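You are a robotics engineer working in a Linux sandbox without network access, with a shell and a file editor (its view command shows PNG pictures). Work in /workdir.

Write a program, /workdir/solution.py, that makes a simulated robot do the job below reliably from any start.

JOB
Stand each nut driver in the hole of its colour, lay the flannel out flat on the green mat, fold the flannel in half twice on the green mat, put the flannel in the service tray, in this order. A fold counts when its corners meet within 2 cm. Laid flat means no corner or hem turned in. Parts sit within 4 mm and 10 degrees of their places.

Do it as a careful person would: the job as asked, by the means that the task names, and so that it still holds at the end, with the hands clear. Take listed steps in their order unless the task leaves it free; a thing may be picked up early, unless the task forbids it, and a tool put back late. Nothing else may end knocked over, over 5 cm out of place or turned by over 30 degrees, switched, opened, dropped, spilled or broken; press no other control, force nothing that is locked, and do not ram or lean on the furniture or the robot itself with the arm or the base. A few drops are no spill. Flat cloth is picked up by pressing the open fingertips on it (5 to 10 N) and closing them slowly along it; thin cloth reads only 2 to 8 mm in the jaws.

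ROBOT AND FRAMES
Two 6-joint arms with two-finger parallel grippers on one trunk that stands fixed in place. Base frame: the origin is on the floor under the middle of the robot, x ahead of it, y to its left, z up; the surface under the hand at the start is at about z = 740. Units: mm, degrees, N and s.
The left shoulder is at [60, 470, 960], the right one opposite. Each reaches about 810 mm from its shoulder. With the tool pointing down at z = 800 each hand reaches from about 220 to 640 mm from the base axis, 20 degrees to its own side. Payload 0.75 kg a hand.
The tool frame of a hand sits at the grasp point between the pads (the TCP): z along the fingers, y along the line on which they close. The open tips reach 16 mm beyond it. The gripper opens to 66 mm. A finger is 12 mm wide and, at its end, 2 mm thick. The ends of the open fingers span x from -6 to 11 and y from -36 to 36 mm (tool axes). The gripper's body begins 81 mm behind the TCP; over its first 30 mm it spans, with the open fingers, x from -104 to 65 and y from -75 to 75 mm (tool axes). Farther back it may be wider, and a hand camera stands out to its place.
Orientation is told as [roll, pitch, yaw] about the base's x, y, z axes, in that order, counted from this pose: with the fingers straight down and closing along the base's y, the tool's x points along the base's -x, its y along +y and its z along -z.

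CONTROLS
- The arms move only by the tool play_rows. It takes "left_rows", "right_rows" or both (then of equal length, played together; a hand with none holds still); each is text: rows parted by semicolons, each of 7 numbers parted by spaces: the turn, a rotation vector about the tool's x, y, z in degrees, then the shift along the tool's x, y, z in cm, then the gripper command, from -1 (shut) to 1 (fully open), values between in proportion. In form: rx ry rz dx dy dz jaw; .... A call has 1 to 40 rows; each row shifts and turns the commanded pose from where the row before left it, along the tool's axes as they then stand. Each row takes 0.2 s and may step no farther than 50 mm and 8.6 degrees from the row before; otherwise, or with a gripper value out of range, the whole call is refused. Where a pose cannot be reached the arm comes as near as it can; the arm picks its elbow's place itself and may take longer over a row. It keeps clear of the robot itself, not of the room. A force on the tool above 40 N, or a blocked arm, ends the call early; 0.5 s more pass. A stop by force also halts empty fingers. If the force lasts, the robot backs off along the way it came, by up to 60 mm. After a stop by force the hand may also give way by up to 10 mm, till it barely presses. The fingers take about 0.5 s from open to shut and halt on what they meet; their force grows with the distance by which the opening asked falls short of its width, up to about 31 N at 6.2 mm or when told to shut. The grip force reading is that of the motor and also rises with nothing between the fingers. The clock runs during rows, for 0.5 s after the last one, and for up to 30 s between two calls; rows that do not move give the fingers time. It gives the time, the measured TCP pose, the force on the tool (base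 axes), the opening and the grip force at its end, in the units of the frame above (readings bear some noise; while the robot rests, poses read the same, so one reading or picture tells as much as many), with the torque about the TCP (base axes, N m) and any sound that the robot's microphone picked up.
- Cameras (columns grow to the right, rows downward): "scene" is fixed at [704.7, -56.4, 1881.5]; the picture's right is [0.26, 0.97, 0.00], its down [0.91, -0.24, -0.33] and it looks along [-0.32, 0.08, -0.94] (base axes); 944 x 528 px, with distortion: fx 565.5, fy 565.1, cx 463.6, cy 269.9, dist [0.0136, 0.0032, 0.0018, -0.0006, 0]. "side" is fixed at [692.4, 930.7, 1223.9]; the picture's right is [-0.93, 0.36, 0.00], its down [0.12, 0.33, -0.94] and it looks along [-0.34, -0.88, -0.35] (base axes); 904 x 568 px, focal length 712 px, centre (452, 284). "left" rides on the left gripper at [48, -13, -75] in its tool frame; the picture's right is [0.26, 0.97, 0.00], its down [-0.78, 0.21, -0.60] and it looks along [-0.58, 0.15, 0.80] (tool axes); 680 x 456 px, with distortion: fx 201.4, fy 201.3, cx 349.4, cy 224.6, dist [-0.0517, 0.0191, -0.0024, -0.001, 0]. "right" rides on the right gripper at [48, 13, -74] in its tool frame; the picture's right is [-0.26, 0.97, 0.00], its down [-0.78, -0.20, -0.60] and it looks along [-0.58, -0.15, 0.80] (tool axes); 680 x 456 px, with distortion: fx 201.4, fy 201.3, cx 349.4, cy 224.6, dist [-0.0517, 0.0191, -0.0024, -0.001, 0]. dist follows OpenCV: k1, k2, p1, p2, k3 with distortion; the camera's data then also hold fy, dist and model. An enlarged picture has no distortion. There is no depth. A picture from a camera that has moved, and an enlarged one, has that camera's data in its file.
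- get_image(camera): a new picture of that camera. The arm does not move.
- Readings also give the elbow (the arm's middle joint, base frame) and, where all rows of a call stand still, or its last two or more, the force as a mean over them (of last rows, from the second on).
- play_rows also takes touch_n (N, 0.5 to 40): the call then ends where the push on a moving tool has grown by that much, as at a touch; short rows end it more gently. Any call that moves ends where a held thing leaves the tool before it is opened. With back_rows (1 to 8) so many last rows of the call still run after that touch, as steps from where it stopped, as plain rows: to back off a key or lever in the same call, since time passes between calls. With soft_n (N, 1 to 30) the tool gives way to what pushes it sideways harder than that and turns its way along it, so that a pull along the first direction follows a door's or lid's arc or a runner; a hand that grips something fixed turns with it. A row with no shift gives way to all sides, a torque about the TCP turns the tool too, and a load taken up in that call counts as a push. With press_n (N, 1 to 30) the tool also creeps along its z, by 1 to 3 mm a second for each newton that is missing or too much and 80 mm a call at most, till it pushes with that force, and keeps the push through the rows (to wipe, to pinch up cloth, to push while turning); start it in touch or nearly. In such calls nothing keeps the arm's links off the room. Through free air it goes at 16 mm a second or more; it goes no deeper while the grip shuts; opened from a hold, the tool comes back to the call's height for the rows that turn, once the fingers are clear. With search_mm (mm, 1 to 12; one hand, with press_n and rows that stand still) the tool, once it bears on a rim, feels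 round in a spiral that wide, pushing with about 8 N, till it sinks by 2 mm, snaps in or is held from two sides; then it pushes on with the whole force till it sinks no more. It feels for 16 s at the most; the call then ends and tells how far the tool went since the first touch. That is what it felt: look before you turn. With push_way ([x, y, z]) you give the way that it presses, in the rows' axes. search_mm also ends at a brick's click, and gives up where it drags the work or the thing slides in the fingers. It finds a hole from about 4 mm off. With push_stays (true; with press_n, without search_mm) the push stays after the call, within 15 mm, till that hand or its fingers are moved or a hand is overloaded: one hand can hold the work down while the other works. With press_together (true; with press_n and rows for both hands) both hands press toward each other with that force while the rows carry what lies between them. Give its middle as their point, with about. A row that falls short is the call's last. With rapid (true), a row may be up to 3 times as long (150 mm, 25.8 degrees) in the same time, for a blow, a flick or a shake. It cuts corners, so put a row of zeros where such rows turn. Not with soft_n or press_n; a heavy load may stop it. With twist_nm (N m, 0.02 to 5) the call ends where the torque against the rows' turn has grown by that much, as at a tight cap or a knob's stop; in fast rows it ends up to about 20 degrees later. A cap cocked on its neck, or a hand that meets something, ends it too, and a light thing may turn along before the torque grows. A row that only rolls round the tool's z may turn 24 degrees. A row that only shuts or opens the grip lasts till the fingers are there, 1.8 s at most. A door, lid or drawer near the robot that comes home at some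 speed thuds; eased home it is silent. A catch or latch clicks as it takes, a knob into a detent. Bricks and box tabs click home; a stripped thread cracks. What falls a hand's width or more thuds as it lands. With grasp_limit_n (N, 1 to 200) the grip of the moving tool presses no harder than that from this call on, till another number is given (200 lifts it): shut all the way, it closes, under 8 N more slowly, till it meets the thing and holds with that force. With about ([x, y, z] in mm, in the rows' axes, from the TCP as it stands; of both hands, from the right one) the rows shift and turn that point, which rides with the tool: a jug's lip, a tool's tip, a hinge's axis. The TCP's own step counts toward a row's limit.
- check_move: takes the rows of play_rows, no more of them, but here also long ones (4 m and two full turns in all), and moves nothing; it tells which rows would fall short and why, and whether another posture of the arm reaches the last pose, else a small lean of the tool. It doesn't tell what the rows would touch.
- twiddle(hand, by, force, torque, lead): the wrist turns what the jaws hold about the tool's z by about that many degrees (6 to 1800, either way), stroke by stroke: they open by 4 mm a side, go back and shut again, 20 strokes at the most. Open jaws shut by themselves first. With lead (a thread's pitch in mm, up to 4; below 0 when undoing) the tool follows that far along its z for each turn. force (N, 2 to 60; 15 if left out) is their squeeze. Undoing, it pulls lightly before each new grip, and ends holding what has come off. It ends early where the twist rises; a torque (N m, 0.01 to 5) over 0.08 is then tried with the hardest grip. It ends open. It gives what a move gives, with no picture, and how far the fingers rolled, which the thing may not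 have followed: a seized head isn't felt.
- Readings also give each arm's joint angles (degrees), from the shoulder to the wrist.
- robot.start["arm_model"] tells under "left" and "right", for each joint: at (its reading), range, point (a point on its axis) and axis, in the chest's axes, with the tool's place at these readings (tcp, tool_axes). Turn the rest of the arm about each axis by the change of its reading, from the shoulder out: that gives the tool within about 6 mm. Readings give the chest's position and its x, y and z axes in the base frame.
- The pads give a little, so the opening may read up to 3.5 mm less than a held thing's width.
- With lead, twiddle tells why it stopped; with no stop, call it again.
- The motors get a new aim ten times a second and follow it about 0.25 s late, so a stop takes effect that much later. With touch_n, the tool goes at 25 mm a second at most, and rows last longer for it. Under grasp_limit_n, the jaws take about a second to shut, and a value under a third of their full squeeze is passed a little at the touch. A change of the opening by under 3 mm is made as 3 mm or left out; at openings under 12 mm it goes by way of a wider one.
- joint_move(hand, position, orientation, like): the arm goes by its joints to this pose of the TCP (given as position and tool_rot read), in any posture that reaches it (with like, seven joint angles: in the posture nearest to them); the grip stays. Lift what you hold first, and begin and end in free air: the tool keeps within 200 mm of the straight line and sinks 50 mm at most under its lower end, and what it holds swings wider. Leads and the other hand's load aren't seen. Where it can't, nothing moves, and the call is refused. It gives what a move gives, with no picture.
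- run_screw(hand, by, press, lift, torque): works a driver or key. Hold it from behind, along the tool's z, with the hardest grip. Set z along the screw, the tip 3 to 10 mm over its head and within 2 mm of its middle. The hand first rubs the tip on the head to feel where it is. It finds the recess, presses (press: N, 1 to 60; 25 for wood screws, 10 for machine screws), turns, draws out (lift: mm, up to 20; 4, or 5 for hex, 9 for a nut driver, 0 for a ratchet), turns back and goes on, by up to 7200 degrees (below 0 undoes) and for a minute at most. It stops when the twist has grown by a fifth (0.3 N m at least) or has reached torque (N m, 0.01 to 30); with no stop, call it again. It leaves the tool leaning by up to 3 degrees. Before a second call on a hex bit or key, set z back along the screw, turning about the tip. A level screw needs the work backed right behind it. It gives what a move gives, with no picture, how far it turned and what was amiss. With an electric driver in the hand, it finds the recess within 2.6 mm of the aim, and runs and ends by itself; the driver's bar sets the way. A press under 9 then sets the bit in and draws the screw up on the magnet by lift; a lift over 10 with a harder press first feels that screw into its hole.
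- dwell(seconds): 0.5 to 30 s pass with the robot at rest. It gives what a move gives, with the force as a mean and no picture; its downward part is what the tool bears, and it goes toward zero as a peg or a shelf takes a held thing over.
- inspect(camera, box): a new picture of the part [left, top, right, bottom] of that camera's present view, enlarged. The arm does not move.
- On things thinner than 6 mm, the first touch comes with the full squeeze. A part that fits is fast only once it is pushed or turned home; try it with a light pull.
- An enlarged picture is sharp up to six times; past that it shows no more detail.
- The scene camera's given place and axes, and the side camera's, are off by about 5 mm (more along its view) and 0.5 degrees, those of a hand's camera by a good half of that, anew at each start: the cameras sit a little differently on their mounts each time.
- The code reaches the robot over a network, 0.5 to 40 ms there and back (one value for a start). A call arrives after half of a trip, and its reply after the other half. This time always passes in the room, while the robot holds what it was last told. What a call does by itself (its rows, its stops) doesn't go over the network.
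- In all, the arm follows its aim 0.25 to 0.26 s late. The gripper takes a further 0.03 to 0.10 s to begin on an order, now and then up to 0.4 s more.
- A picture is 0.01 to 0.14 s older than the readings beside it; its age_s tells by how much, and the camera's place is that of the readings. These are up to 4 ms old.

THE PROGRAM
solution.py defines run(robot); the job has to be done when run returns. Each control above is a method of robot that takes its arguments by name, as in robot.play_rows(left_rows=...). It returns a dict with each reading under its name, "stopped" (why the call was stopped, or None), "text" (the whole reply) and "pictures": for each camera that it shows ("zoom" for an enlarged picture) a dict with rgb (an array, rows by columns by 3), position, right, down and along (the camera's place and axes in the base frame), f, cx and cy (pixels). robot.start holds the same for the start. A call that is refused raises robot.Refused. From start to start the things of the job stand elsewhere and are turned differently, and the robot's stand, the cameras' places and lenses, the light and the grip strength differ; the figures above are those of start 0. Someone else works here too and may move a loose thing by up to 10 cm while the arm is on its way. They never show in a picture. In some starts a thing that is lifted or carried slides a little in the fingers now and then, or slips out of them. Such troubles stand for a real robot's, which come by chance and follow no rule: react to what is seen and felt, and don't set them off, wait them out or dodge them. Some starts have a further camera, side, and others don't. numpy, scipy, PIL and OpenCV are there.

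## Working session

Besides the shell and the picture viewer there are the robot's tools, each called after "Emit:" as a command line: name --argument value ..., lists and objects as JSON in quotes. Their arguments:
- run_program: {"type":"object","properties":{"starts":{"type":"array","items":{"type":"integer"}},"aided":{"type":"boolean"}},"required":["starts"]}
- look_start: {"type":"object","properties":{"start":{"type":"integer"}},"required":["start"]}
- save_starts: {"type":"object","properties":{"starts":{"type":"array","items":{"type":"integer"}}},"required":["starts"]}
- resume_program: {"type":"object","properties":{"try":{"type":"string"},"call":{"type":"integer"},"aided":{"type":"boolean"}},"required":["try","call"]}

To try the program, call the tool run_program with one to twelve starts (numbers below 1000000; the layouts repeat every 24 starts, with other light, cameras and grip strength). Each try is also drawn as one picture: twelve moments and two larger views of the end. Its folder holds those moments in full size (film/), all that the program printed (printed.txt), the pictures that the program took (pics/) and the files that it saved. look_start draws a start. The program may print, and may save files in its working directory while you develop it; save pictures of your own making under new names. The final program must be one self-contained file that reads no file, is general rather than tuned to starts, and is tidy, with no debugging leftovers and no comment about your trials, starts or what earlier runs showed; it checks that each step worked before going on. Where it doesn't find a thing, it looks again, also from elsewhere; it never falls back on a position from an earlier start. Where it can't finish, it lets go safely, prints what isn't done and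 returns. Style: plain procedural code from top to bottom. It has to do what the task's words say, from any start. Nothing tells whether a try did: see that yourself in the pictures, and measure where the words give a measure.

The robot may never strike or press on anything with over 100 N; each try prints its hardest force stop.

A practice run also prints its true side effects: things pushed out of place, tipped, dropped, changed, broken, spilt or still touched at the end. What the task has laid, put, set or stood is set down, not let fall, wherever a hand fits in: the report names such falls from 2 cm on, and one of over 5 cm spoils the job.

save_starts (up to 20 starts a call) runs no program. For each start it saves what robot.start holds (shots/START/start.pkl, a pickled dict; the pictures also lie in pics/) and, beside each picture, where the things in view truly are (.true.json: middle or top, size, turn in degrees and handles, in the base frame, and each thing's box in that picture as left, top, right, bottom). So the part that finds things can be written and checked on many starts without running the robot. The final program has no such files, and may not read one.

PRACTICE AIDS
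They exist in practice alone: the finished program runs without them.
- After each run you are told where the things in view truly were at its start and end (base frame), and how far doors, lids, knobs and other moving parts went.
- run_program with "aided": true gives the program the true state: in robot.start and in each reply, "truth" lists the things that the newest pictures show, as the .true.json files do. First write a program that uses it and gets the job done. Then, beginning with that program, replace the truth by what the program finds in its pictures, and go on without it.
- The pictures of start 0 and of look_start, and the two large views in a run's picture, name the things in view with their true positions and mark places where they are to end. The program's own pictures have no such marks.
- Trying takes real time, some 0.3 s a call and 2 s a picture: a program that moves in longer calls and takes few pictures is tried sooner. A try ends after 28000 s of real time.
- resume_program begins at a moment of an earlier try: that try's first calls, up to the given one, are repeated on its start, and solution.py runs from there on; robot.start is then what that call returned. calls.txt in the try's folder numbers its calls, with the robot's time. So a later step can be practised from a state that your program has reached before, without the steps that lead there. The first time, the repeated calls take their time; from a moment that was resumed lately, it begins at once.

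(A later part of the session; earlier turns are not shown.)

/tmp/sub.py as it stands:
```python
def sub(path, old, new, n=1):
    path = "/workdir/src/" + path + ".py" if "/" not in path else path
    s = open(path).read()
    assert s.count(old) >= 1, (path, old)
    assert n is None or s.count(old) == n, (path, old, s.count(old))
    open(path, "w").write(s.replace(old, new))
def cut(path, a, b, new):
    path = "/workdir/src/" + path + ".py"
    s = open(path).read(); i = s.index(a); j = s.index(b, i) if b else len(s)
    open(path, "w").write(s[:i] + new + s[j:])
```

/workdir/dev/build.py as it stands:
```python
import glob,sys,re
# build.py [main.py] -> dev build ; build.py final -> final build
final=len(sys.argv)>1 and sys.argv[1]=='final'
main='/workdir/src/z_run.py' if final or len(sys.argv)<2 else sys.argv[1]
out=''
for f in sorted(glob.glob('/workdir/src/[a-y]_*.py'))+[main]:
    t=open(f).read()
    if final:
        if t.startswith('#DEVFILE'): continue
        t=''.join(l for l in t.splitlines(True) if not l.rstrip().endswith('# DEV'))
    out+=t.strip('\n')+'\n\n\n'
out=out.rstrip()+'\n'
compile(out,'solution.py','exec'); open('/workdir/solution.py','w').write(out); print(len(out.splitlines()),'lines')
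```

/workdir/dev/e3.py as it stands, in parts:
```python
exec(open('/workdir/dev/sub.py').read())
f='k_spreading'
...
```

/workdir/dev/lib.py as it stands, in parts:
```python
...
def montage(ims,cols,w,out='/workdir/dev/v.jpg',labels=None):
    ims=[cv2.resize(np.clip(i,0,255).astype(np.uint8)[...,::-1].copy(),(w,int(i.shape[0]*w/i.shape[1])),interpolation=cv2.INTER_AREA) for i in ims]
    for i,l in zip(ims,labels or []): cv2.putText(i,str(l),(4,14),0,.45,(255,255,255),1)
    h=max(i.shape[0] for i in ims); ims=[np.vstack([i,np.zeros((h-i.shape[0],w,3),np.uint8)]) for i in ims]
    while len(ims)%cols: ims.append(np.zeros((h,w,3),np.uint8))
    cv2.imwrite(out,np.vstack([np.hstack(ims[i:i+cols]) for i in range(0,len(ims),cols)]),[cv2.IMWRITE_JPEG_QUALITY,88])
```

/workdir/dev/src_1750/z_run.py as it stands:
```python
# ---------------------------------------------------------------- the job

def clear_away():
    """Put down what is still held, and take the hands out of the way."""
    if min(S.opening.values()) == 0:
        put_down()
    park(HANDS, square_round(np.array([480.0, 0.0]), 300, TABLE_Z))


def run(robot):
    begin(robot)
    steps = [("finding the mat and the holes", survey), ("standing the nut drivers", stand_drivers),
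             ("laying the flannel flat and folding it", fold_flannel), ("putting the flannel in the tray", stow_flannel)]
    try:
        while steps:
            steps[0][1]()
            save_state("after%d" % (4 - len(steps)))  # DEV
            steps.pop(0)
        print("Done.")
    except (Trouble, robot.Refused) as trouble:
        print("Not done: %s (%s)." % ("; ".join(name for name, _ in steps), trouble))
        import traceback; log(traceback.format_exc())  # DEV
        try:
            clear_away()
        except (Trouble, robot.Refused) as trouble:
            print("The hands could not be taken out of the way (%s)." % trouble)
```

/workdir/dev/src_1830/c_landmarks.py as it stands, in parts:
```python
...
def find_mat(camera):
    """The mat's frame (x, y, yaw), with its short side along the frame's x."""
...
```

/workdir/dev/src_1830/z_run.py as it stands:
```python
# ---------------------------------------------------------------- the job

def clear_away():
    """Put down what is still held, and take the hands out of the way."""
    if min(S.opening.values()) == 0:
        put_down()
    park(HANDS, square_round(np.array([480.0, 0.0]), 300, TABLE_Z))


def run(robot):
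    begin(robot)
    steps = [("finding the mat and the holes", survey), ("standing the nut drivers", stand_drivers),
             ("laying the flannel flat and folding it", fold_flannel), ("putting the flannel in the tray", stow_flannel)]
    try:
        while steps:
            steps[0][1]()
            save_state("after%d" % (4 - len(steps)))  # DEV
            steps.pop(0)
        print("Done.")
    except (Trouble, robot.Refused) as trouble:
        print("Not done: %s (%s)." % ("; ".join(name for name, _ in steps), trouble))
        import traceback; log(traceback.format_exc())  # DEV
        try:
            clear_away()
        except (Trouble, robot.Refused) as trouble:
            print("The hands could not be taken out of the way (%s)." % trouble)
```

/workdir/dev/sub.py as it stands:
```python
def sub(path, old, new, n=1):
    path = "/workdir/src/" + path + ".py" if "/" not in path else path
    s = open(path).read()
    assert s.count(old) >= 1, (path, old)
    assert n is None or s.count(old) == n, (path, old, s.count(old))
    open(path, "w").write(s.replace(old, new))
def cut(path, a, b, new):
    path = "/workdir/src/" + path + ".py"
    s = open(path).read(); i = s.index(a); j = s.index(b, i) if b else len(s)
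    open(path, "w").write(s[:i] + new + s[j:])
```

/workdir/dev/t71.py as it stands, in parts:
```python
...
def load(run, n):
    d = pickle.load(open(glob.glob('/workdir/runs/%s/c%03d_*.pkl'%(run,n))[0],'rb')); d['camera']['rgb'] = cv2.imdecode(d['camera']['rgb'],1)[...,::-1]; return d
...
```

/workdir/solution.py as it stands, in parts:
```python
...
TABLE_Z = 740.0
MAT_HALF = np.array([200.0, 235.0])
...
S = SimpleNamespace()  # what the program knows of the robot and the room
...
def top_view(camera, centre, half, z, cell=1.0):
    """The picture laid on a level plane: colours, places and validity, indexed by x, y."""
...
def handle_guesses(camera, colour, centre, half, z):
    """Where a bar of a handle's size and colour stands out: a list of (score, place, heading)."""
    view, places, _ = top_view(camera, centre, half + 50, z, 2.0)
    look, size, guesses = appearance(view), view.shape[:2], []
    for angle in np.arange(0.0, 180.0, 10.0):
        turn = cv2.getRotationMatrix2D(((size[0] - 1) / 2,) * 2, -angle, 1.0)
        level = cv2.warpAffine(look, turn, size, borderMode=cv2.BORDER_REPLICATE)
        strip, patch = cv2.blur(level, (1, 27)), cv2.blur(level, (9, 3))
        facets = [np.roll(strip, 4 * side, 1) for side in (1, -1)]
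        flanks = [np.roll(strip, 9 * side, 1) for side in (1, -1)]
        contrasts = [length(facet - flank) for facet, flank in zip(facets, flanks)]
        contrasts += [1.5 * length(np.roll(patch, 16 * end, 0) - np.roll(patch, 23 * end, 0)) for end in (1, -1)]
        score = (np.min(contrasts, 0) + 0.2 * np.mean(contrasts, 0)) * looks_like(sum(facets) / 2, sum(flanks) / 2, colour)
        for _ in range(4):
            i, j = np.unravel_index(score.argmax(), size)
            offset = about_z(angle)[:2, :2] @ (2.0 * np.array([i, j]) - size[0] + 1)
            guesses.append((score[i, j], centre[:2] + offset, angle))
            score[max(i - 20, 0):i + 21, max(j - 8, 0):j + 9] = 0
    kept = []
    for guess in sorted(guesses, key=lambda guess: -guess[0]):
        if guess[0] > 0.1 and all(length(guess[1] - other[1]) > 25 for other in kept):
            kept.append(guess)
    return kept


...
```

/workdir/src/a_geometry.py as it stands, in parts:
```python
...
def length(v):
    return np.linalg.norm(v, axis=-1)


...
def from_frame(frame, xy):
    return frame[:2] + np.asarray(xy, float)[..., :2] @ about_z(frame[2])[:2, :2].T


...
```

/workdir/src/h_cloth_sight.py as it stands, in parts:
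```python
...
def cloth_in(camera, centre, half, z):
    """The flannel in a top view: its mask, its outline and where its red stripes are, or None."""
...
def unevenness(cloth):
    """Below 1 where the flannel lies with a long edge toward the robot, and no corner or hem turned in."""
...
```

```bash
cd /workdir; python3 - <<'E'
exec(open('/workdir/dev/sub.py').read())
sub('f_drivers','''    view, places, _ = top_view(camera, centre, half + 50, z, 2.0)
    look, size''','''    view = top_view(camera, centre, half + 50, z, 2.0)[0]
    look, size''')
E
python3 dev/build.py final; python3 - <<'E'
# look for lines whose DEV removal might have changed the block structure
import glob
for f in sorted(glob.glob('/workdir/src/[a-xz]_*.py')):
    L=open(f).read().split('\n')
    for i,l in enumerate(L):
        if l.rstrip().endswith('# DEV') and ('=' in l.split('(')[0] or 'return' in l or 'raise' in l or l.split('#')[0].rstrip().endswith(':')): print(f[13:],i+1,l.strip()[:130])
E
grep -n "DEV\|log(\|truth" solution.py | head; cp solution.py dev/final_1840.py
```

```text
2638 lines
b_cameras.py 107 S.truth = reply.get("truth")  # DEV
f_drivers.py 143 S.size = size  # DEV
g_standing.py 80 S.held = dict(vars(grip), colour=colour)  # DEV
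h_cloth_sight.py 33 view=view,  # DEV
h_cloth_sight.py 192 if time.time() - T0 > S.cap: raise Trouble('time')  # DEV
252:    level = np.log(np.asarray(rgb, np.float32) + 8)
918:    return np.concatenate([tint(rgb), 0.4 * np.log(rgb.mean(-1, keepdims=True) + 8)], -1)
1029:    level, radius = np.log(view @ [0.15, 0.35, 0.5] + 5), length(places - hole)
1501:    slope = ndimage.gaussian_gradient_magnitude(np.log(view[..., 0] + view[..., 1] + 20), 1.3)
1570:    levels = np.log(sample(view, np.stack([np.broadcast_to(np.arange(len(rows))[:, None], below.shape), below], -1)) + 8)
```

Emit:
run_program --starts '[200,201,202,203,204,205,206,207,208,209,210,211]'

```text
start 200: the program ran to its end; ended at 769 s after 425 calls; force stops 0; side effects: none; picture: runs/107_start200/film.png
truly, at the start (base frame, mm): service tray middle [463.0, 232.0, 769.0], turned -90.0 degrees; red nut driver middle [444.0, 163.0, 756.0], turned -90.0 degrees; orange nut driver middle [443.0, 347.0, 756.0], turned -90.0 degrees; yellow nut driver middle [443.0, 117.0, 756.0], turned -90.0 degrees; green nut driver middle [443.0, 255.0, 756.0], turned -90.0 degrees; blue nut driver middle [444.0, 301.0, 756.0], turned -90.0 degrees; black nut driver middle [443.0, 209.0, 756.0], turned -90.0 degrees; flannel middle [479.0, -121.0, 759.0], its own corners [[552.0, -134.0, 743.0], [471.0, -233.0, 744.0], [365.0, -175.0, 741.0], [553.0, -3.0, 741.0]], 21% lying open; green mat top [490.0, -178.0, 740.0], turned -90.0 degrees; service tray top [442.0, 232.0, 746.0], turned -90.0 degrees
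truly, at the end (base frame, mm): service tray middle [463.0, 232.0, 769.0], turned -90.0 degrees; red nut driver middle [583.0, 361.0, 813.0], turned 89.0 degrees; orange nut driver middle [583.0, 309.0, 813.0], turned 90.0 degrees; yellow nut driver middle [582.0, 258.0, 813.0], turned 90.0 degrees; green nut driver middle [584.0, 206.0, 813.0], turned 92.0 degrees; blue nut driver middle [584.0, 154.0, 813.0], turned 90.0 degrees; black nut driver middle [584.0, 102.0, 813.0], turned 117.0 degrees; flannel middle [437.0, 231.0, 749.0], its own corners [[355.0, 137.0, 749.0], [357.0, 138.0, 752.0], [357.0, 142.0, 760.0], [355.0, 136.0, 747.0]], 26% lying open; green mat top [490.0, -178.0, 740.0], turned -90.0 degrees; service tray top [442.0, 232.0, 746.0], turned -90.0 degrees; folded blue work t-shirt middle [514.0, 571.0, 769.0], turned -89.0 degrees; folded blue work t-shirt middle [531.0, 576.0, 749.0], turned -91.0 degrees
Done.

start 201: the program ran to its end; ended at 2603 s after 1539 calls; force stops 0; side effects: none; picture: runs/107_start201/film.png
truly, at the start (base frame, mm): service tray middle [463.0, 232.0, 769.0], turned -90.0 degrees; red nut driver middle [444.0, 163.0, 756.0], turned -90.0 degrees; orange nut driver middle [443.0, 347.0, 756.0], turned -90.0 degrees; yellow nut driver middle [443.0, 117.0, 756.0], turned -90.0 degrees; green nut driver middle [443.0, 255.0, 756.0], turned -90.0 degrees; blue nut driver middle [444.0, 301.0, 756.0], turned -90.0 degrees; black nut driver middle [443.0, 209.0, 756.0], turned -90.0 degrees; flannel middle [467.0, -82.0, 763.0], its own corners [[534.0, -87.0, 753.0], [469.0, -186.0, 741.0], [374.0, -158.0, 741.0], [510.0, 14.0, 741.0]], 19% lying open; green mat top [490.0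, -178.0, 740.0], turned -90.0 degrees; service tray top [442.0, 232.0, 746.0], turned -90.0 degrees
truly, at the end (base frame, mm): service tray middle [463.0, 232.0, 769.0], turned -90.0 degrees; red nut driver middle [583.0, 362.0, 813.0], turned 90.0 degrees; orange nut driver middle [584.0, 311.0, 813.0], turned 91.0 degrees; yellow nut driver middle [583.0, 259.0, 813.0], turned 91.0 degrees; green nut driver middle [584.0, 206.0, 813.0], turned 92.0 degrees; blue nut driver middle [584.0, 153.0, 813.0], turned 90.0 degrees; black nut driver middle [584.0, 103.0, 813.0], turned 98.0 degrees; flannel middle [423.0, -170.0, 741.0], its own corners [[257.0, -366.0, 731.0], [264.0, 7.0, 756.0], [589.0, 26.0, 753.0], [588.0, -362.0, 747.0]], 98% lying open; green mat top [490.0, -178.0, 740.0], turned -90.0 degrees; service tray top [442.0, 232.0, 746.0], turned -90.0 degrees; folded blue work t-shirt middle [514.0, 571.0, 769.0], turned -89.0 degrees; folded blue work t-shirt middle [531.0, 576.0, 749.0], turned -91.0 degrees
At 817 s: the corners of a fold do not meet; trying again.
At 1859 s: the corners of a fold do not meet; trying again.
Not done: laying the flannel flat and folding it; putting the flannel in the tray (too many attempts have failed).

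start 202: the program ran to its end; ended at 954 s after 525 calls; force stops 0; side effects: none; picture: runs/107_start202/film.png
truly, at the start (base frame, mm): service tray middle [463.0, 32.0, 769.0], turned -90.0 degrees; red nut driver middle [444.0, -37.0, 756.0], turned -90.0 degrees; orange nut driver middle [443.0, 147.0, 756.0], turned -90.0 degrees; yellow nut driver middle [443.0, -83.0, 756.0], turned -90.0 degrees; green nut driver middle [443.0, 55.0, 756.0], turned -90.0 degrees; blue nut driver middle [444.0, 101.0, 756.0], turned -90.0 degrees; black nut driver middle [443.0, 9.0, 756.0], turned -90.0 degrees; flannel middle [393.0, -332.0, 762.0], its own corners [[470.0, -333.0, 747.0], [412.0, -445.0, 743.0], [319.0, -423.0, 741.0], [443.0, -247.0, 754.0]], 19% lying open; green mat top [490.0, -378.0, 740.0], turned -90.0 degrees; service tray top [442.0, 32.0, 746.0], turned -90.0 degrees; folded blue work t-shirt middle [514.0, 371.0, 769.0], turned -89.0 degrees; folded blue work t-shirt middle [531.0, 376.0, 749.0], turned -91.0 degrees
truly, at the end (base frame, mm): service tray middle [463.0, 32.0, 769.0], turned -90.0 degrees; red nut driver middle [583.0, 162.0, 813.0], turned 90.0 degrees; orange nut driver middle [583.0, 110.0, 813.0], turned 89.0 degrees; yellow nut driver middle [583.0, 57.0, 813.0], turned 121.0 degrees; green nut driver middle [585.0, 4.0, 813.0], turned 59.0 degrees; blue nut driver middle [583.0, -45.0, 813.0], turned 60.0 degrees; black nut driver middle [584.0, -99.0, 813.0], turned 88.0 degrees; flannel middle [436.0, 30.0, 750.0], its own corners [[354.0, -63.0, 748.0], [402.0, -50.0, 750.0], [354.0, -56.0, 750.0], [358.0, -67.0, 747.0]], 26% lying open; green mat top [490.0, -378.0, 740.0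], turned -90.0 degrees; service tray top [442.0, 32.0, 746.0], turned -90.0 degrees; folded blue work t-shirt middle [514.0, 371.0, 769.0], turned -89.0 degrees; folded blue work t-shirt middle [531.0, 376.0, 749.0], turned -91.0 degrees
Done.

start 203: the program ran to its end; ended at 2641 s after 1538 calls; force stops 0; side effects: none; picture: runs/107_start203/film.png
truly, at the start (base frame, mm): service tray middle [413.0, 82.0, 769.0], turned -90.0 degrees; red nut driver middle [394.0, 13.0, 756.0], turned -90.0 degrees; orange nut driver middle [393.0, 197.0, 756.0], turned -90.0 degrees; yellow nut driver middle [393.0, -33.0, 756.0], turned -90.0 degrees; green nut driver middle [393.0, 105.0, 756.0], turned -90.0 degrees; blue nut driver middle [394.0, 151.0, 756.0], turned -90.0 degrees; black nut driver middle [393.0, 59.0, 756.0], turned -90.0 degrees; flannel middle [431.0, -303.0, 761.0], its own corners [[500.0, -315.0, 743.0], [447.0, -417.0, 741.0], [337.0, -341.0, 741.0], [514.0, -183.0, 741.0]], 19% lying open; green mat top [440.0, -328.0, 740.0], turned -90.0 degrees; service tray top [392.0, 82.0, 746.0], turned -90.0 degrees; folded blue work t-shirt middle [464.0, 421.0, 769.0], turned -89.0 degrees; folded blue work t-shirt middle [481.0, 426.0, 749.0], turned -91.0 degrees
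truly, at the end (base frame, mm): service tray middle [413.0, 82.0, 769.0], turned -90.0 degrees; red nut driver middle [534.0, 211.0, 813.0], turned 90.0 degrees; orange nut driver middle [532.0, 160.0, 813.0], turned 91.0 degrees; yellow nut driver middle [533.0, 108.0, 813.0], turned 92.0 degrees; green nut driver middle [533.0, 57.0, 813.0], turned 91.0 degrees; blue nut driver middle [534.0, 4.0, 813.0], turned 86.0 degrees; black nut driver middle [534.0, -47.0, 813.0], turned 70.0 degrees; flannel middle [351.0, -316.0, 743.0], its own corners [[438.0, -126.0, 752.0], [441.0, -498.0, 741.0], [420.0, -514.0, 741.0], [421.0, -121.0, 741.0]], 51% lying open; green mat top [440.0, -328.0, 740.0], turned -90.0 degrees; service tray top [392.0, 82.0, 746.0], turned -90.0 degrees; folded blue work t-shirt middle [464.0, 421.0, 769.0], turned -89.0 degrees; folded blue work t-shirt middle [481.0, 426.0, 749.0], turned -91.0 degrees
At 709 s: the corners of a fold do not meet; trying again.
At 1125 s: the corners of a fold do not meet; trying again.
At 1724 s: the corners of a fold do not meet; trying again.
At 2221 s: the corners of a fold do not meet; trying again.
Not done: laying the flannel flat and folding it; putting the flannel in the tray (too many attempts have failed).

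start 204: the program ran to its end; ended at 865 s after 482 calls; force stops 0; side effects: none; picture: runs/107_start204/film.png
truly, at the start (base frame, mm): service tray middle [413.0, 182.0, 769.0], turned -90.0 degrees; red nut driver middle [394.0, 113.0, 756.0], turned -90.0 degrees; orange nut driver middle [393.0, 297.0, 756.0], turned -90.0 degrees; yellow nut driver middle [393.0, 67.0, 756.0], turned -90.0 degrees; green nut driver middle [393.0, 205.0, 756.0], turned -90.0 degrees; blue nut driver middle [394.0, 251.0, 756.0], turned -90.0 degrees; black nut driver middle [393.0, 159.0, 756.0], turned -90.0 degrees; flannel middle [454.0, -164.0, 763.0], its own corners [[527.0, -182.0, 741.0], [456.0, -276.0, 741.0], [347.0, -226.0, 741.0], [518.0, -74.0, 741.0]], 19% lying open; green mat top [440.0, -228.0, 740.0], turned -90.0 degrees; service tray top [392.0, 182.0, 746.0], turned -90.0 degrees
truly, at the end (base frame, mm): service tray middle [413.0, 182.0, 769.0], turned -90.0 degrees; red nut driver middle [533.0, 311.0, 813.0], turned 90.0 degrees; orange nut driver middle [532.0, 259.0, 813.0], turned 88.0 degrees; yellow nut driver middle [533.0, 207.0, 813.0], turned 99.0 degrees; green nut driver middle [533.0, 156.0, 813.0], turned 91.0 degrees; blue nut driver middle [534.0, 103.0, 813.0], turned 91.0 degrees; black nut driver middle [534.0, 52.0, 813.0], turned 90.0 degrees; flannel middle [387.0, 172.0, 749.0], its own corners [[306.0, 76.0, 752.0], [306.0, 79.0, 750.0], [309.0, 79.0, 747.0], [313.0, 78.0, 757.0]], 26% lying open; green mat top [440.0, -228.0, 740.0], turned -90.0 degrees; service tray top [392.0, 182.0, 746.0], turned -90.0 degrees; folded blue work t-shirt middle [464.0, 521.0, 769.0], turned -89.0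 degrees; folded blue work t-shirt middle [481.0, 526.0, 749.0], turned -91.0 degrees
Done.

start 205: the program ran to its end; ended at 1376 s after 808 calls; force stops 0; side effects: none; picture: runs/107_start205/film.png
truly, at the start (base frame, mm): service tray middle [413.0, 282.0, 769.0], turned -90.0 degrees; red nut driver middle [394.0, 213.0, 756.0], turned -90.0 degrees; orange nut driver middle [393.0, 397.0, 756.0], turned -90.0 degrees; yellow nut driver middle [393.0, 167.0, 756.0], turned -90.0 degrees; green nut driver middle [393.0, 305.0, 756.0], turned -90.0 degrees; blue nut driver middle [394.0, 351.0, 756.0], turned -90.0 degrees; black nut driver middle [393.0, 259.0, 756.0], turned -90.0 degrees; flannel middle [381.0, -86.0, 763.0], its own corners [[461.0, -87.0, 746.0], [399.0, -189.0, 742.0], [301.0, -181.0, 741.0], [421.0, 21.0, 743.0]], 19% lying open; green mat top [440.0, -128.0, 740.0], turned -90.0 degrees; service tray top [392.0, 282.0, 746.0], turned -90.0 degrees
truly, at the end (base frame, mm): service tray middle [413.0, 282.0, 769.0], turned -90.0 degrees; red nut driver middle [533.0, 411.0, 813.0], turned 95.0 degrees; orange nut driver middle [534.0, 359.0, 813.0], turned 90.0 degrees; yellow nut driver middle [533.0, 307.0, 813.0], turned 91.0 degrees; green nut driver middle [532.0, 257.0, 813.0], turned 92.0 degrees; blue nut driver middle [533.0, 203.0, 813.0], turned 91.0 degrees; black nut driver middle [534.0, 152.0, 813.0], turned 91.0 degrees; flannel middle [391.0, 286.0, 750.0], its own corners [[311.0, 190.0, 748.0], [333.0, 196.0, 750.0], [311.0, 199.0, 756.0], [324.0, 185.0, 747.0]], 26% lying open; green mat top [440.0, -128.0, 740.0], turned -90.0 degrees; service tray top [392.0, 282.0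, 746.0], turned -90.0 degrees; folded blue work t-shirt middle [464.0, 621.0, 769.0], turned -89.0 degrees; folded blue work t-shirt middle [481.0, 626.0, 749.0], turned -91.0 degrees
At 635 s: the corners of a fold do not meet; trying again.
Done.

start 206: the program ran to its end; ended at 2608 s after 1507 calls; force stops 0; side effects: none; picture: runs/107_start206/film.png
truly, at the start (base frame, mm): service tray middle [363.0, 432.0, 769.0], turned -90.0 degrees; red nut driver middle [344.0, 363.0, 756.0], turned -90.0 degrees; orange nut driver middle [343.0, 547.0, 756.0], turned -90.0 degrees; yellow nut driver middle [343.0, 317.0, 756.0], turned -90.0 degrees; green nut driver middle [343.0, 455.0, 756.0], turned -90.0 degrees; blue nut driver middle [344.0, 501.0, 756.0], turned -90.0 degrees; black nut driver middle [343.0, 409.0, 756.0], turned -90.0 degrees; flannel middle [311.0, 74.0, 761.0], its own corners [[391.0, 57.0, 741.0], [316.0, -38.0, 742.0], [217.0, -1.0, 741.0], [365.0, 175.0, 741.0]], 20% lying open; green mat top [390.0, 22.0, 740.0], turned -90.0 degrees; service tray top [342.0, 432.0, 746.0], turned -90.0 degrees
truly, at the end (base frame, mm): service tray middle [363.0, 430.0, 769.0], turned -90.0 degrees; red nut driver middle [482.0, 559.0, 813.0], turned 91.0 degrees; orange nut driver middle [484.0, 507.0, 813.0], turned 109.0 degrees; yellow nut driver middle [485.0, 457.0, 813.0], turned 76.0 degrees; green nut driver middle [486.0, 403.0, 813.0], turned 95.0 degrees; blue nut driver middle [484.0, 352.0, 813.0], turned 92.0 degrees; black nut driver middle [484.0, 301.0, 813.0], turned 90.0 degrees; flannel middle [414.0, 29.0, 743.0], its own corners [[582.0, -154.0, 741.0], [539.0, 224.0, 757.0],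 [305.0, 220.0, 741.0], [250.0, -161.0, 741.0]], 89% lying open; green mat top [390.0, 22.0, 740.0], turned -90.0 degrees; service tray top [342.0, 430.0, 746.0], turned -90.0 degrees; folded blue work t-shirt middle [414.0, 771.0, 769.0], turned -89.0 degrees; folded blue work t-shirt middle [431.0, 776.0, 749.0], turned -91.0 degrees
At 1017 s: out of reach; trying again.
At 1031 s: the flannel has come out of its folds; trying again.
At 1532 s: out of reach; trying again.
At 1545 s: the flannel has come out of its folds; trying again.
At 2087 s: out of reach; trying again.
At 2101 s: the flannel has come out of its folds; trying again.
Not done: putting the flannel in the tray (too many attempts have failed).

start 207: the program ran to its end; ended at 951 s after 550 calls; force stops 0; side effects: none; picture: runs/107_start207/film.png
truly, at the start (base frame, mm): service tray middle [463.0, 332.0, 769.0], turned -90.0 degrees; red nut driver middle [444.0, 263.0, 756.0], turned -90.0 degrees; orange nut driver middle [443.0, 447.0, 756.0], turned -90.0 degrees; yellow nut driver middle [443.0, 217.0, 756.0], turned -90.0 degrees; green nut driver middle [443.0, 355.0, 756.0], turned -90.0 degrees; blue nut driver middle [444.0, 401.0, 756.0], turned -90.0 degrees; black nut driver middle [443.0, 309.0, 756.0], turned -90.0 degrees; flannel middle [463.0, -105.0, 760.0], its own corners [[539.0, -109.0, 748.0], [472.0, -215.0, 744.0], [378.0, -186.0, 741.0], [507.0, -16.0, 741.0]], 18% lying open; green mat top [490.0, -78.0, 740.0], turned -90.0 degrees; service tray top [442.0, 332.0, 746.0], turned -90.0 degrees
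truly, at the end (base frame, mm): service tray middle [463.0, 331.0, 769.0], turned -90.0 degrees; red nut driver middle [584.0, 462.0, 813.0], turned 76.0 degrees; orange nut driver middle [584.0, 411.0, 813.0], turned 96.0 degrees; yellow nut driver middle [583.0, 357.0, 813.0], turned 89.0 degrees; green nut driver middle [584.0, 307.0, 813.0], turned 93.0 degrees; blue nut driver middle [583.0, 253.0, 813.0], turned 92.0 degrees; black nut driver middle [585.0, 202.0, 813.0], turned 91.0 degrees; flannel middle [433.0, 328.0, 750.0], its own corners [[353.0, 231.0, 749.0], [348.0, 243.0, 748.0], [349.0, 236.0, 747.0], [349.0, 242.0, 750.0]], 26% lying open; green mat top [490.0, -78.0, 740.0], turned -90.0 degrees; service tray top [442.0, 331.0, 746.0], turned -90.0 degrees; folded blue work t-shirt middle [514.0, 671.0, 769.0], turned -89.0 degrees; folded blue work t-shirt middle [531.0, 676.0, 749.0], turned -91.0 degrees
Done.

start 208: the program ran to its end; ended at 776 s after 443 calls; force stops 0; side effects: none; picture: runs/107_start208/film.png
truly, at the start (base frame, mm): service tray middle [463.0, 232.0, 769.0], turned -90.0 degrees; red nut driver middle [444.0, 163.0, 756.0], turned -90.0 degrees; orange nut driver middle [443.0, 347.0, 756.0], turned -90.0 degrees; yellow nut driver middle [443.0, 117.0, 756.0], turned -90.0 degrees; green nut driver middle [443.0, 255.0, 756.0], turned -90.0 degrees; blue nut driver middle [444.0, 301.0, 756.0], turned -90.0 degrees; black nut driver middle [443.0, 209.0, 756.0], turned -90.0 degrees; flannel middle [418.0, -107.0, 761.0], its own corners [[491.0, -100.0, 748.0], [436.0, -216.0, 746.0], [320.0, -192.0, 741.0], [478.0, 16.0, 743.0]], 19% lying open; green mat top [490.0, -178.0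, 740.0], turned -90.0 degrees; service tray top [442.0, 232.0, 746.0], turned -90.0 degrees
truly, at the end (base frame, mm): service tray middle [463.0, 232.0, 769.0], turned -90.0 degrees; red nut driver middle [585.0, 361.0, 813.0], turned 92.0 degrees; orange nut driver middle [584.0, 309.0, 813.0], turned 99.0 degrees; yellow nut driver middle [582.0, 257.0, 813.0], turned 91.0 degrees; green nut driver middle [582.0, 206.0, 813.0], turned 92.0 degrees; blue nut driver middle [583.0, 155.0, 813.0], turned 91.0 degrees; black nut driver middle [584.0, 103.0, 813.0], turned 90.0 degrees; flannel middle [437.0, 229.0, 749.0], its own corners [[359.0, 134.0, 747.0], [355.0, 143.0, 758.0], [359.0, 131.0, 750.0], [356.0, 134.0, 749.0]], 26% lying open; green mat top [490.0, -178.0, 740.0], turned -90.0 degrees; service tray top [442.0, 232.0, 746.0], turned -90.0 degrees; folded blue work t-shirt middle [514.0, 571.0, 769.0], turned -89.0 degrees; folded blue work t-shirt middle [531.0, 576.0, 749.0], turned -91.0 degrees
Done.

start 209: the program ran to its end; ended at 2605 s after 1511 calls; force stops 0; side effects: none; picture: runs/107_start209/film.png
truly, at the start (base frame, mm): service tray middle [463.0, 232.0, 769.0], turned -90.0 degrees; red nut driver middle [444.0, 163.0, 756.0], turned -90.0 degrees; orange nut driver middle [443.0, 347.0, 756.0], turned -90.0 degrees; yellow nut driver middle [443.0, 117.0, 756.0], turned -90.0 degrees; green nut driver middle [443.0, 255.0, 756.0], turned -90.0 degrees; blue nut driver middle [444.0, 301.0, 756.0], turned -90.0 degrees; black nut driver middle [443.0, 209.0, 756.0], turned -90.0 degrees; flannel middle [455.0, -129.0, 761.0], its own corners [[531.0, -124.0, 748.0], [494.0, -236.0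, 743.0], [375.0, -218.0, 741.0], [495.0, -37.0, 741.0]], 18% lying open; green mat top [490.0, -178.0, 740.0], turned -90.0 degrees; service tray top [442.0, 232.0, 746.0], turned -90.0 degrees
truly, at the end (base frame, mm): service tray middle [463.0, 232.0, 769.0], turned -90.0 degrees; red nut driver middle [584.0, 363.0, 813.0], turned 90.0 degrees; orange nut driver middle [583.0, 310.0, 813.0], turned 90.0 degrees; yellow nut driver middle [584.0, 257.0, 813.0], turned 91.0 degrees; green nut driver middle [583.0, 205.0, 813.0], turned 101.0 degrees; blue nut driver middle [583.0, 154.0, 813.0], turned 90.0 degrees; black nut driver middle [583.0, 101.0, 813.0], turned 96.0 degrees; flannel middle [482.0, -175.0, 742.0], its own corners [[640.0, -378.0, 741.0], [642.0, 11.0, 741.0], [324.0, 23.0, 752.0], [318.0, -355.0, 757.0]], 98% lying open; green mat top [490.0, -178.0, 740.0], turned -90.0 degrees; service tray top [442.0, 232.0, 746.0], turned -90.0 degrees; folded blue work t-shirt middle [514.0, 571.0, 769.0], turned -89.0 degrees; folded blue work t-shirt middle [531.0, 576.0, 749.0], turned -91.0 degrees
At 2099 s: the corners of a fold do not meet; trying again.
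Not done: laying the flannel flat and folding it; putting the flannel in the tray (too many attempts have failed).

start 210: the program ran to its end; ended at 1694 s after 1028 calls; force stops 0; side effects: none; picture: runs/107_start210/film.png
truly, at the start (base frame, mm): service tray middle [463.0, 132.0, 769.0], turned -90.0 degrees; red nut driver middle [443.0, 63.0, 756.0], turned -90.0 degrees; orange nut driver middle [443.0, 247.0, 756.0], turned -90.0 degrees; yellow nut driver middle [443.0, 17.0, 756.0], turned -90.0 degrees; green nut driver middle [443.0, 155.0, 756.0], turned -90.0 degrees; blue nut driver middle [444.0, 201.0, 756.0], turned -90.0 degrees; black nut driver middle [443.0, 109.0, 756.0], turned -90.0 degrees; flannel middle [480.0, -239.0, 760.0], its own corners [[552.0, -243.0, 749.0], [490.0, -348.0, 742.0], [416.0, -320.0, 741.0], [529.0, -154.0, 741.0]], 18% lying open; green mat top [490.0, -278.0, 740.0], turned -90.0 degrees; service tray top [442.0, 132.0, 746.0], turned -90.0 degrees
truly, at the end (base frame, mm): service tray middle [463.0, 132.0, 769.0], turned -90.0 degrees; red nut driver middle [582.0, 264.0, 813.0], turned 91.0 degrees; orange nut driver middle [584.0, 210.0, 813.0], turned 90.0 degrees; yellow nut driver middle [585.0, 157.0, 813.0], turned 89.0 degrees; green nut driver middle [583.0, 105.0, 813.0], turned 91.0 degrees; blue nut driver middle [583.0, 55.0, 813.0], turned 89.0 degrees; black nut driver middle [585.0, 2.0, 813.0], turned 66.0 degrees; flannel middle [434.0, 141.0, 751.0], its own corners [[336.0, 51.0, 747.0], [354.0, 57.0, 756.0], [352.0, 62.0, 762.0], [365.0, 36.0, 751.0]], 27% lying open; green mat top [490.0, -278.0, 740.0], turned -90.0 degrees; service tray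 top [442.0, 132.0, 746.0], turned -90.0 degrees; folded blue work t-shirt middle [513.0, 471.0, 769.0], turned -89.0 degrees; folded blue work t-shirt middle [530.0, 476.0, 749.0], turned -91.0 degrees
At 743 s: the corners of a fold do not meet; trying again.
At 816 s: the flannel does not hang between the hands; trying again.
Done.

start 211: the program ran to its end; ended at 2617 s after 1502 calls; force stops 0; side effects: none; picture: runs/107_start211/film.png
truly, at the start (base frame, mm): service tray middle [413.0, 282.0, 769.0], turned -90.0 degrees; red nut driver middle [394.0, 213.0, 756.0], turned -90.0 degrees; orange nut driver middle [393.0, 397.0, 756.0], turned -90.0 degrees; yellow nut driver middle [393.0, 167.0, 756.0], turned -90.0 degrees; green nut driver middle [393.0, 305.0, 756.0], turned -90.0 degrees; blue nut driver middle [394.0, 351.0, 756.0], turned -90.0 degrees; black nut driver middle [393.0, 259.0, 756.0], turned -90.0 degrees; flannel middle [419.0, -128.0, 763.0], its own corners [[491.0, -135.0, 743.0], [406.0, -247.0, 742.0], [320.0, -148.0, 741.0], [493.0, -37.0, 741.0]], 18% lying open; green mat top [440.0, -128.0, 740.0], turned -90.0 degrees; service tray top [392.0, 282.0, 746.0], turned -90.0 degrees
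truly, at the end (base frame, mm): service tray middle [413.0, 282.0, 769.0], turned -90.0 degrees; red nut driver middle [533.0, 413.0, 813.0], turned 121.0 degrees; orange nut driver middle [533.0, 361.0, 813.0], turned 89.0 degrees; yellow nut driver middle [534.0, 308.0, 813.0], turned 89.0 degrees; green nut driver middle [534.0, 257.0, 813.0], turned 91.0 degrees; blue nut driver middle [534.0, 203.0, 813.0], turned 106.0 degrees; black nut driver middle [533.0, 153.0, 813.0], turned 91.0 degrees; flannel middle [433.0, -131.0, 742.0], its own corners [[590.0, 68.0, 746.0], [596.0, -320.0, 741.0], [272.0, -331.0, 742.0], [260.0, 58.0, 741.0]], 99% lying open; green mat top [440.0, -128.0, 740.0], turned -90.0 degrees; service tray top [392.0, 282.0, 746.0], turned -90.0 degrees; folded blue work t-shirt middle [464.0, 621.0, 769.0], turned -89.0 degrees; folded blue work t-shirt middle [481.0, 626.0, 749.0], turned -91.0 degrees
At 924 s: a hem is turned in at the first fold; trying again.
At 1993 s: the corners of a fold do not meet; trying again.
Not done: laying the flannel flat and folding it; putting the flannel in the tray (too many attempts have failed).
```

```bash
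cd /workdir; cp solution.py dev/final_107.py; ls runs/107_start209 runs/107_start209/pics | head -30; ls runs/107_start209/pics | wc -l; head -c 900 runs/107_start209/pics/$(ls runs/107_start209/pics | grep zoom | grep json | sed -n 30p); sed -n 300,310p runs/107_start209/calls.txt
```

```text
runs/107_start209:
calls.txt
film
film.png
pics
printed.txt
solution.py

runs/107_start209/pics:
000_left.json
000_left.png
000_right.json
000_right.png
000_scene.json
000_scene.png
000_side.json
000_side.png
006_scene.json
006_scene.png
007_scene.json
007_scene.png
009_left.json
009_left.png
012_left.json
012_left.png
015_left.json
015_left.png
018_left.json
018_left.png
020_left.json
706
{"position": [652.0, -320.2, 1864.3], "right": [0.7655, 0.6434, 0.0], "down": [0.607, -0.7221, -0.3318], "along": [-0.2135, 0.254, -0.9433], "f": 696.5, "cx": 485.5, "cy": 132.5, "age_s": 0.115}300 506.9 s play_rows
301 506.9 s get_image
302 509.7 s play_rows
303 509.7 s get_image
304 511.0 s play_rows
305 511.1 s get_image
306 513.8 s play_rows
307 513.9 s get_image
308 515.2 s play_rows
309 515.3 s get_image
310 518.0 s play_rows
```

```bash
cd /workdir; cat > dev/rp.py <<'E'
# helpers to look at the pictures of an unlogged run
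exec(open('/workdir/dev/lib.py').read())
LOG=[]
def log(*a): LOG.append(a)
def pic(f):
    c=json.load(open(f[:-4]+'.json')); c={k:np.array(v) if isinstance(v,list) else v for k,v in c.items()}
    c['rgb']=np.ascontiguousarray(cv2.imread(f)[...,::-1]); return c
def open_run(r):
    d='/workdir/runs/%s_start%s/'%tuple(r.split('_')); cache=d+'idx.pkl'
    if not os.path.exists(cache):
        T={int(l.split()[0]):float(l.split()[1]) for l in open(d+'calls.txt') if l[0].isdigit()}
        sc=sorted(glob.glob(d+'pics/*_scene.png'))[1]; cam=pic(sc); mat=find_mat(cam); items=[]
        for f in sorted(glob.glob(d+'pics/*.json'),key=lambda f:int(os.path.basename(f).split('_')[0])):
            j=json.load(open(f)); n=int(os.path.basename(f).split('_')[0]); kind=os.path.basename(f)[:-5].split('_')[1]
            if kind=='zoom': kind='scenez' if length(np.array(j['position'])-cam['position'])<1 else 'handz'
            items.append(SimpleNamespace(n=n,t=T.get(n,0),kind=kind,f=f[:-5]+'.png',focal=j['f']))
        pickle.dump((mat,items,{k:v for k,v in cam.items()}),open(cache,'wb'))
    S.mat,items,cam=pickle.load(open(cache,'rb')); S.tray=np.r_[from_frame(S.mat,[94,410]),S.mat[2]]; S.holes={}
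    global camera_at
    camera_at=lambda *a: cam
    return items
def cloth_of(it,middle=None):
    return cloth_in(pic(it.f),S.mat[:2] if middle is None else middle,MAT_HALF+130,TABLE_Z+3)
E
cat > dev/t87.py <<'E'
exec(open('/workdir/dev/rp.py').read())
r,t0,t1=sys.argv[1],float(sys.argv[2]),float(sys.argv[3]); items=open_run(r); ims=[]; labs=[]; last=None
for it in items:
    if it.kind=='scenez' and t0<=it.t<=t1:
        c=cloth_of(it)
        if c is None: continue
        v=c.view[70:-70,70:-60]
        dark=(v.sum(-1)<200).mean()
        if last is not None and np.abs(c.mask-last).sum()<2500 and it.t-lt<14: continue
        last=c.mask; lt=it.t
        try: u=unevenness(c)
        except Exception: u=-1
        ims.append(v); labs.append('%d t%.0f s%.2f u%.1f'%(it.n,it.t,c.share,u))
montage(ims,int(sys.argv[4]),int(sys.argv[5]),labels=labs)
E
python3 dev/t87.py 107_209 280 1980 9 210
```

```text
(no output)
```

View /workdir/dev/v.jpg

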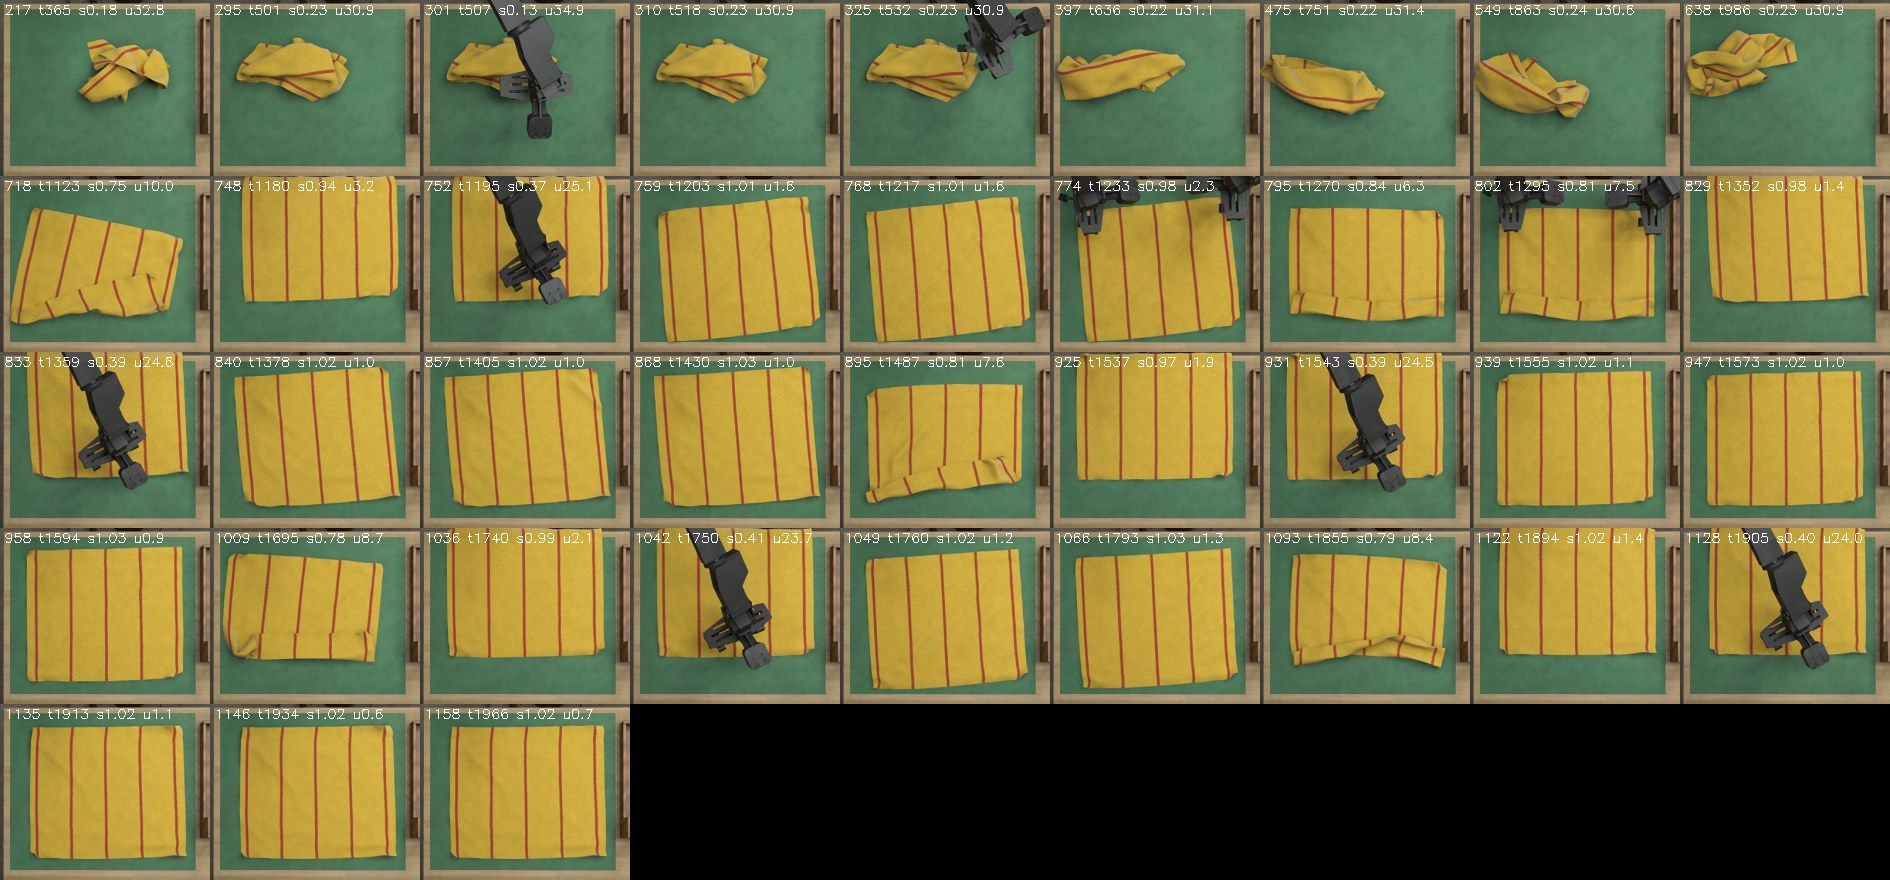

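```bash
cd /workdir; sed -i 's/        if last is not None and np.abs/        if dark>0.075+base: continue\n        if last is not None and np.abs/; s/        dark=(v.sum(-1)<200).mean()/        dark=(v.sum(-1)<200).mean(); base=globals().get("base",dark)/' dev/t87.py; sed -i 's/dark>0.075+base/dark>0.03+base/' dev/t87.py; python3 dev/t87.py 107_201 280 2700 10 190; cp dev/v.jpg dev/v1.jpg; python3 dev/t87.py 107_211 280 2700 10 190; cp dev/v.jpg dev/v2.jpg
```

```text
(no output)
```

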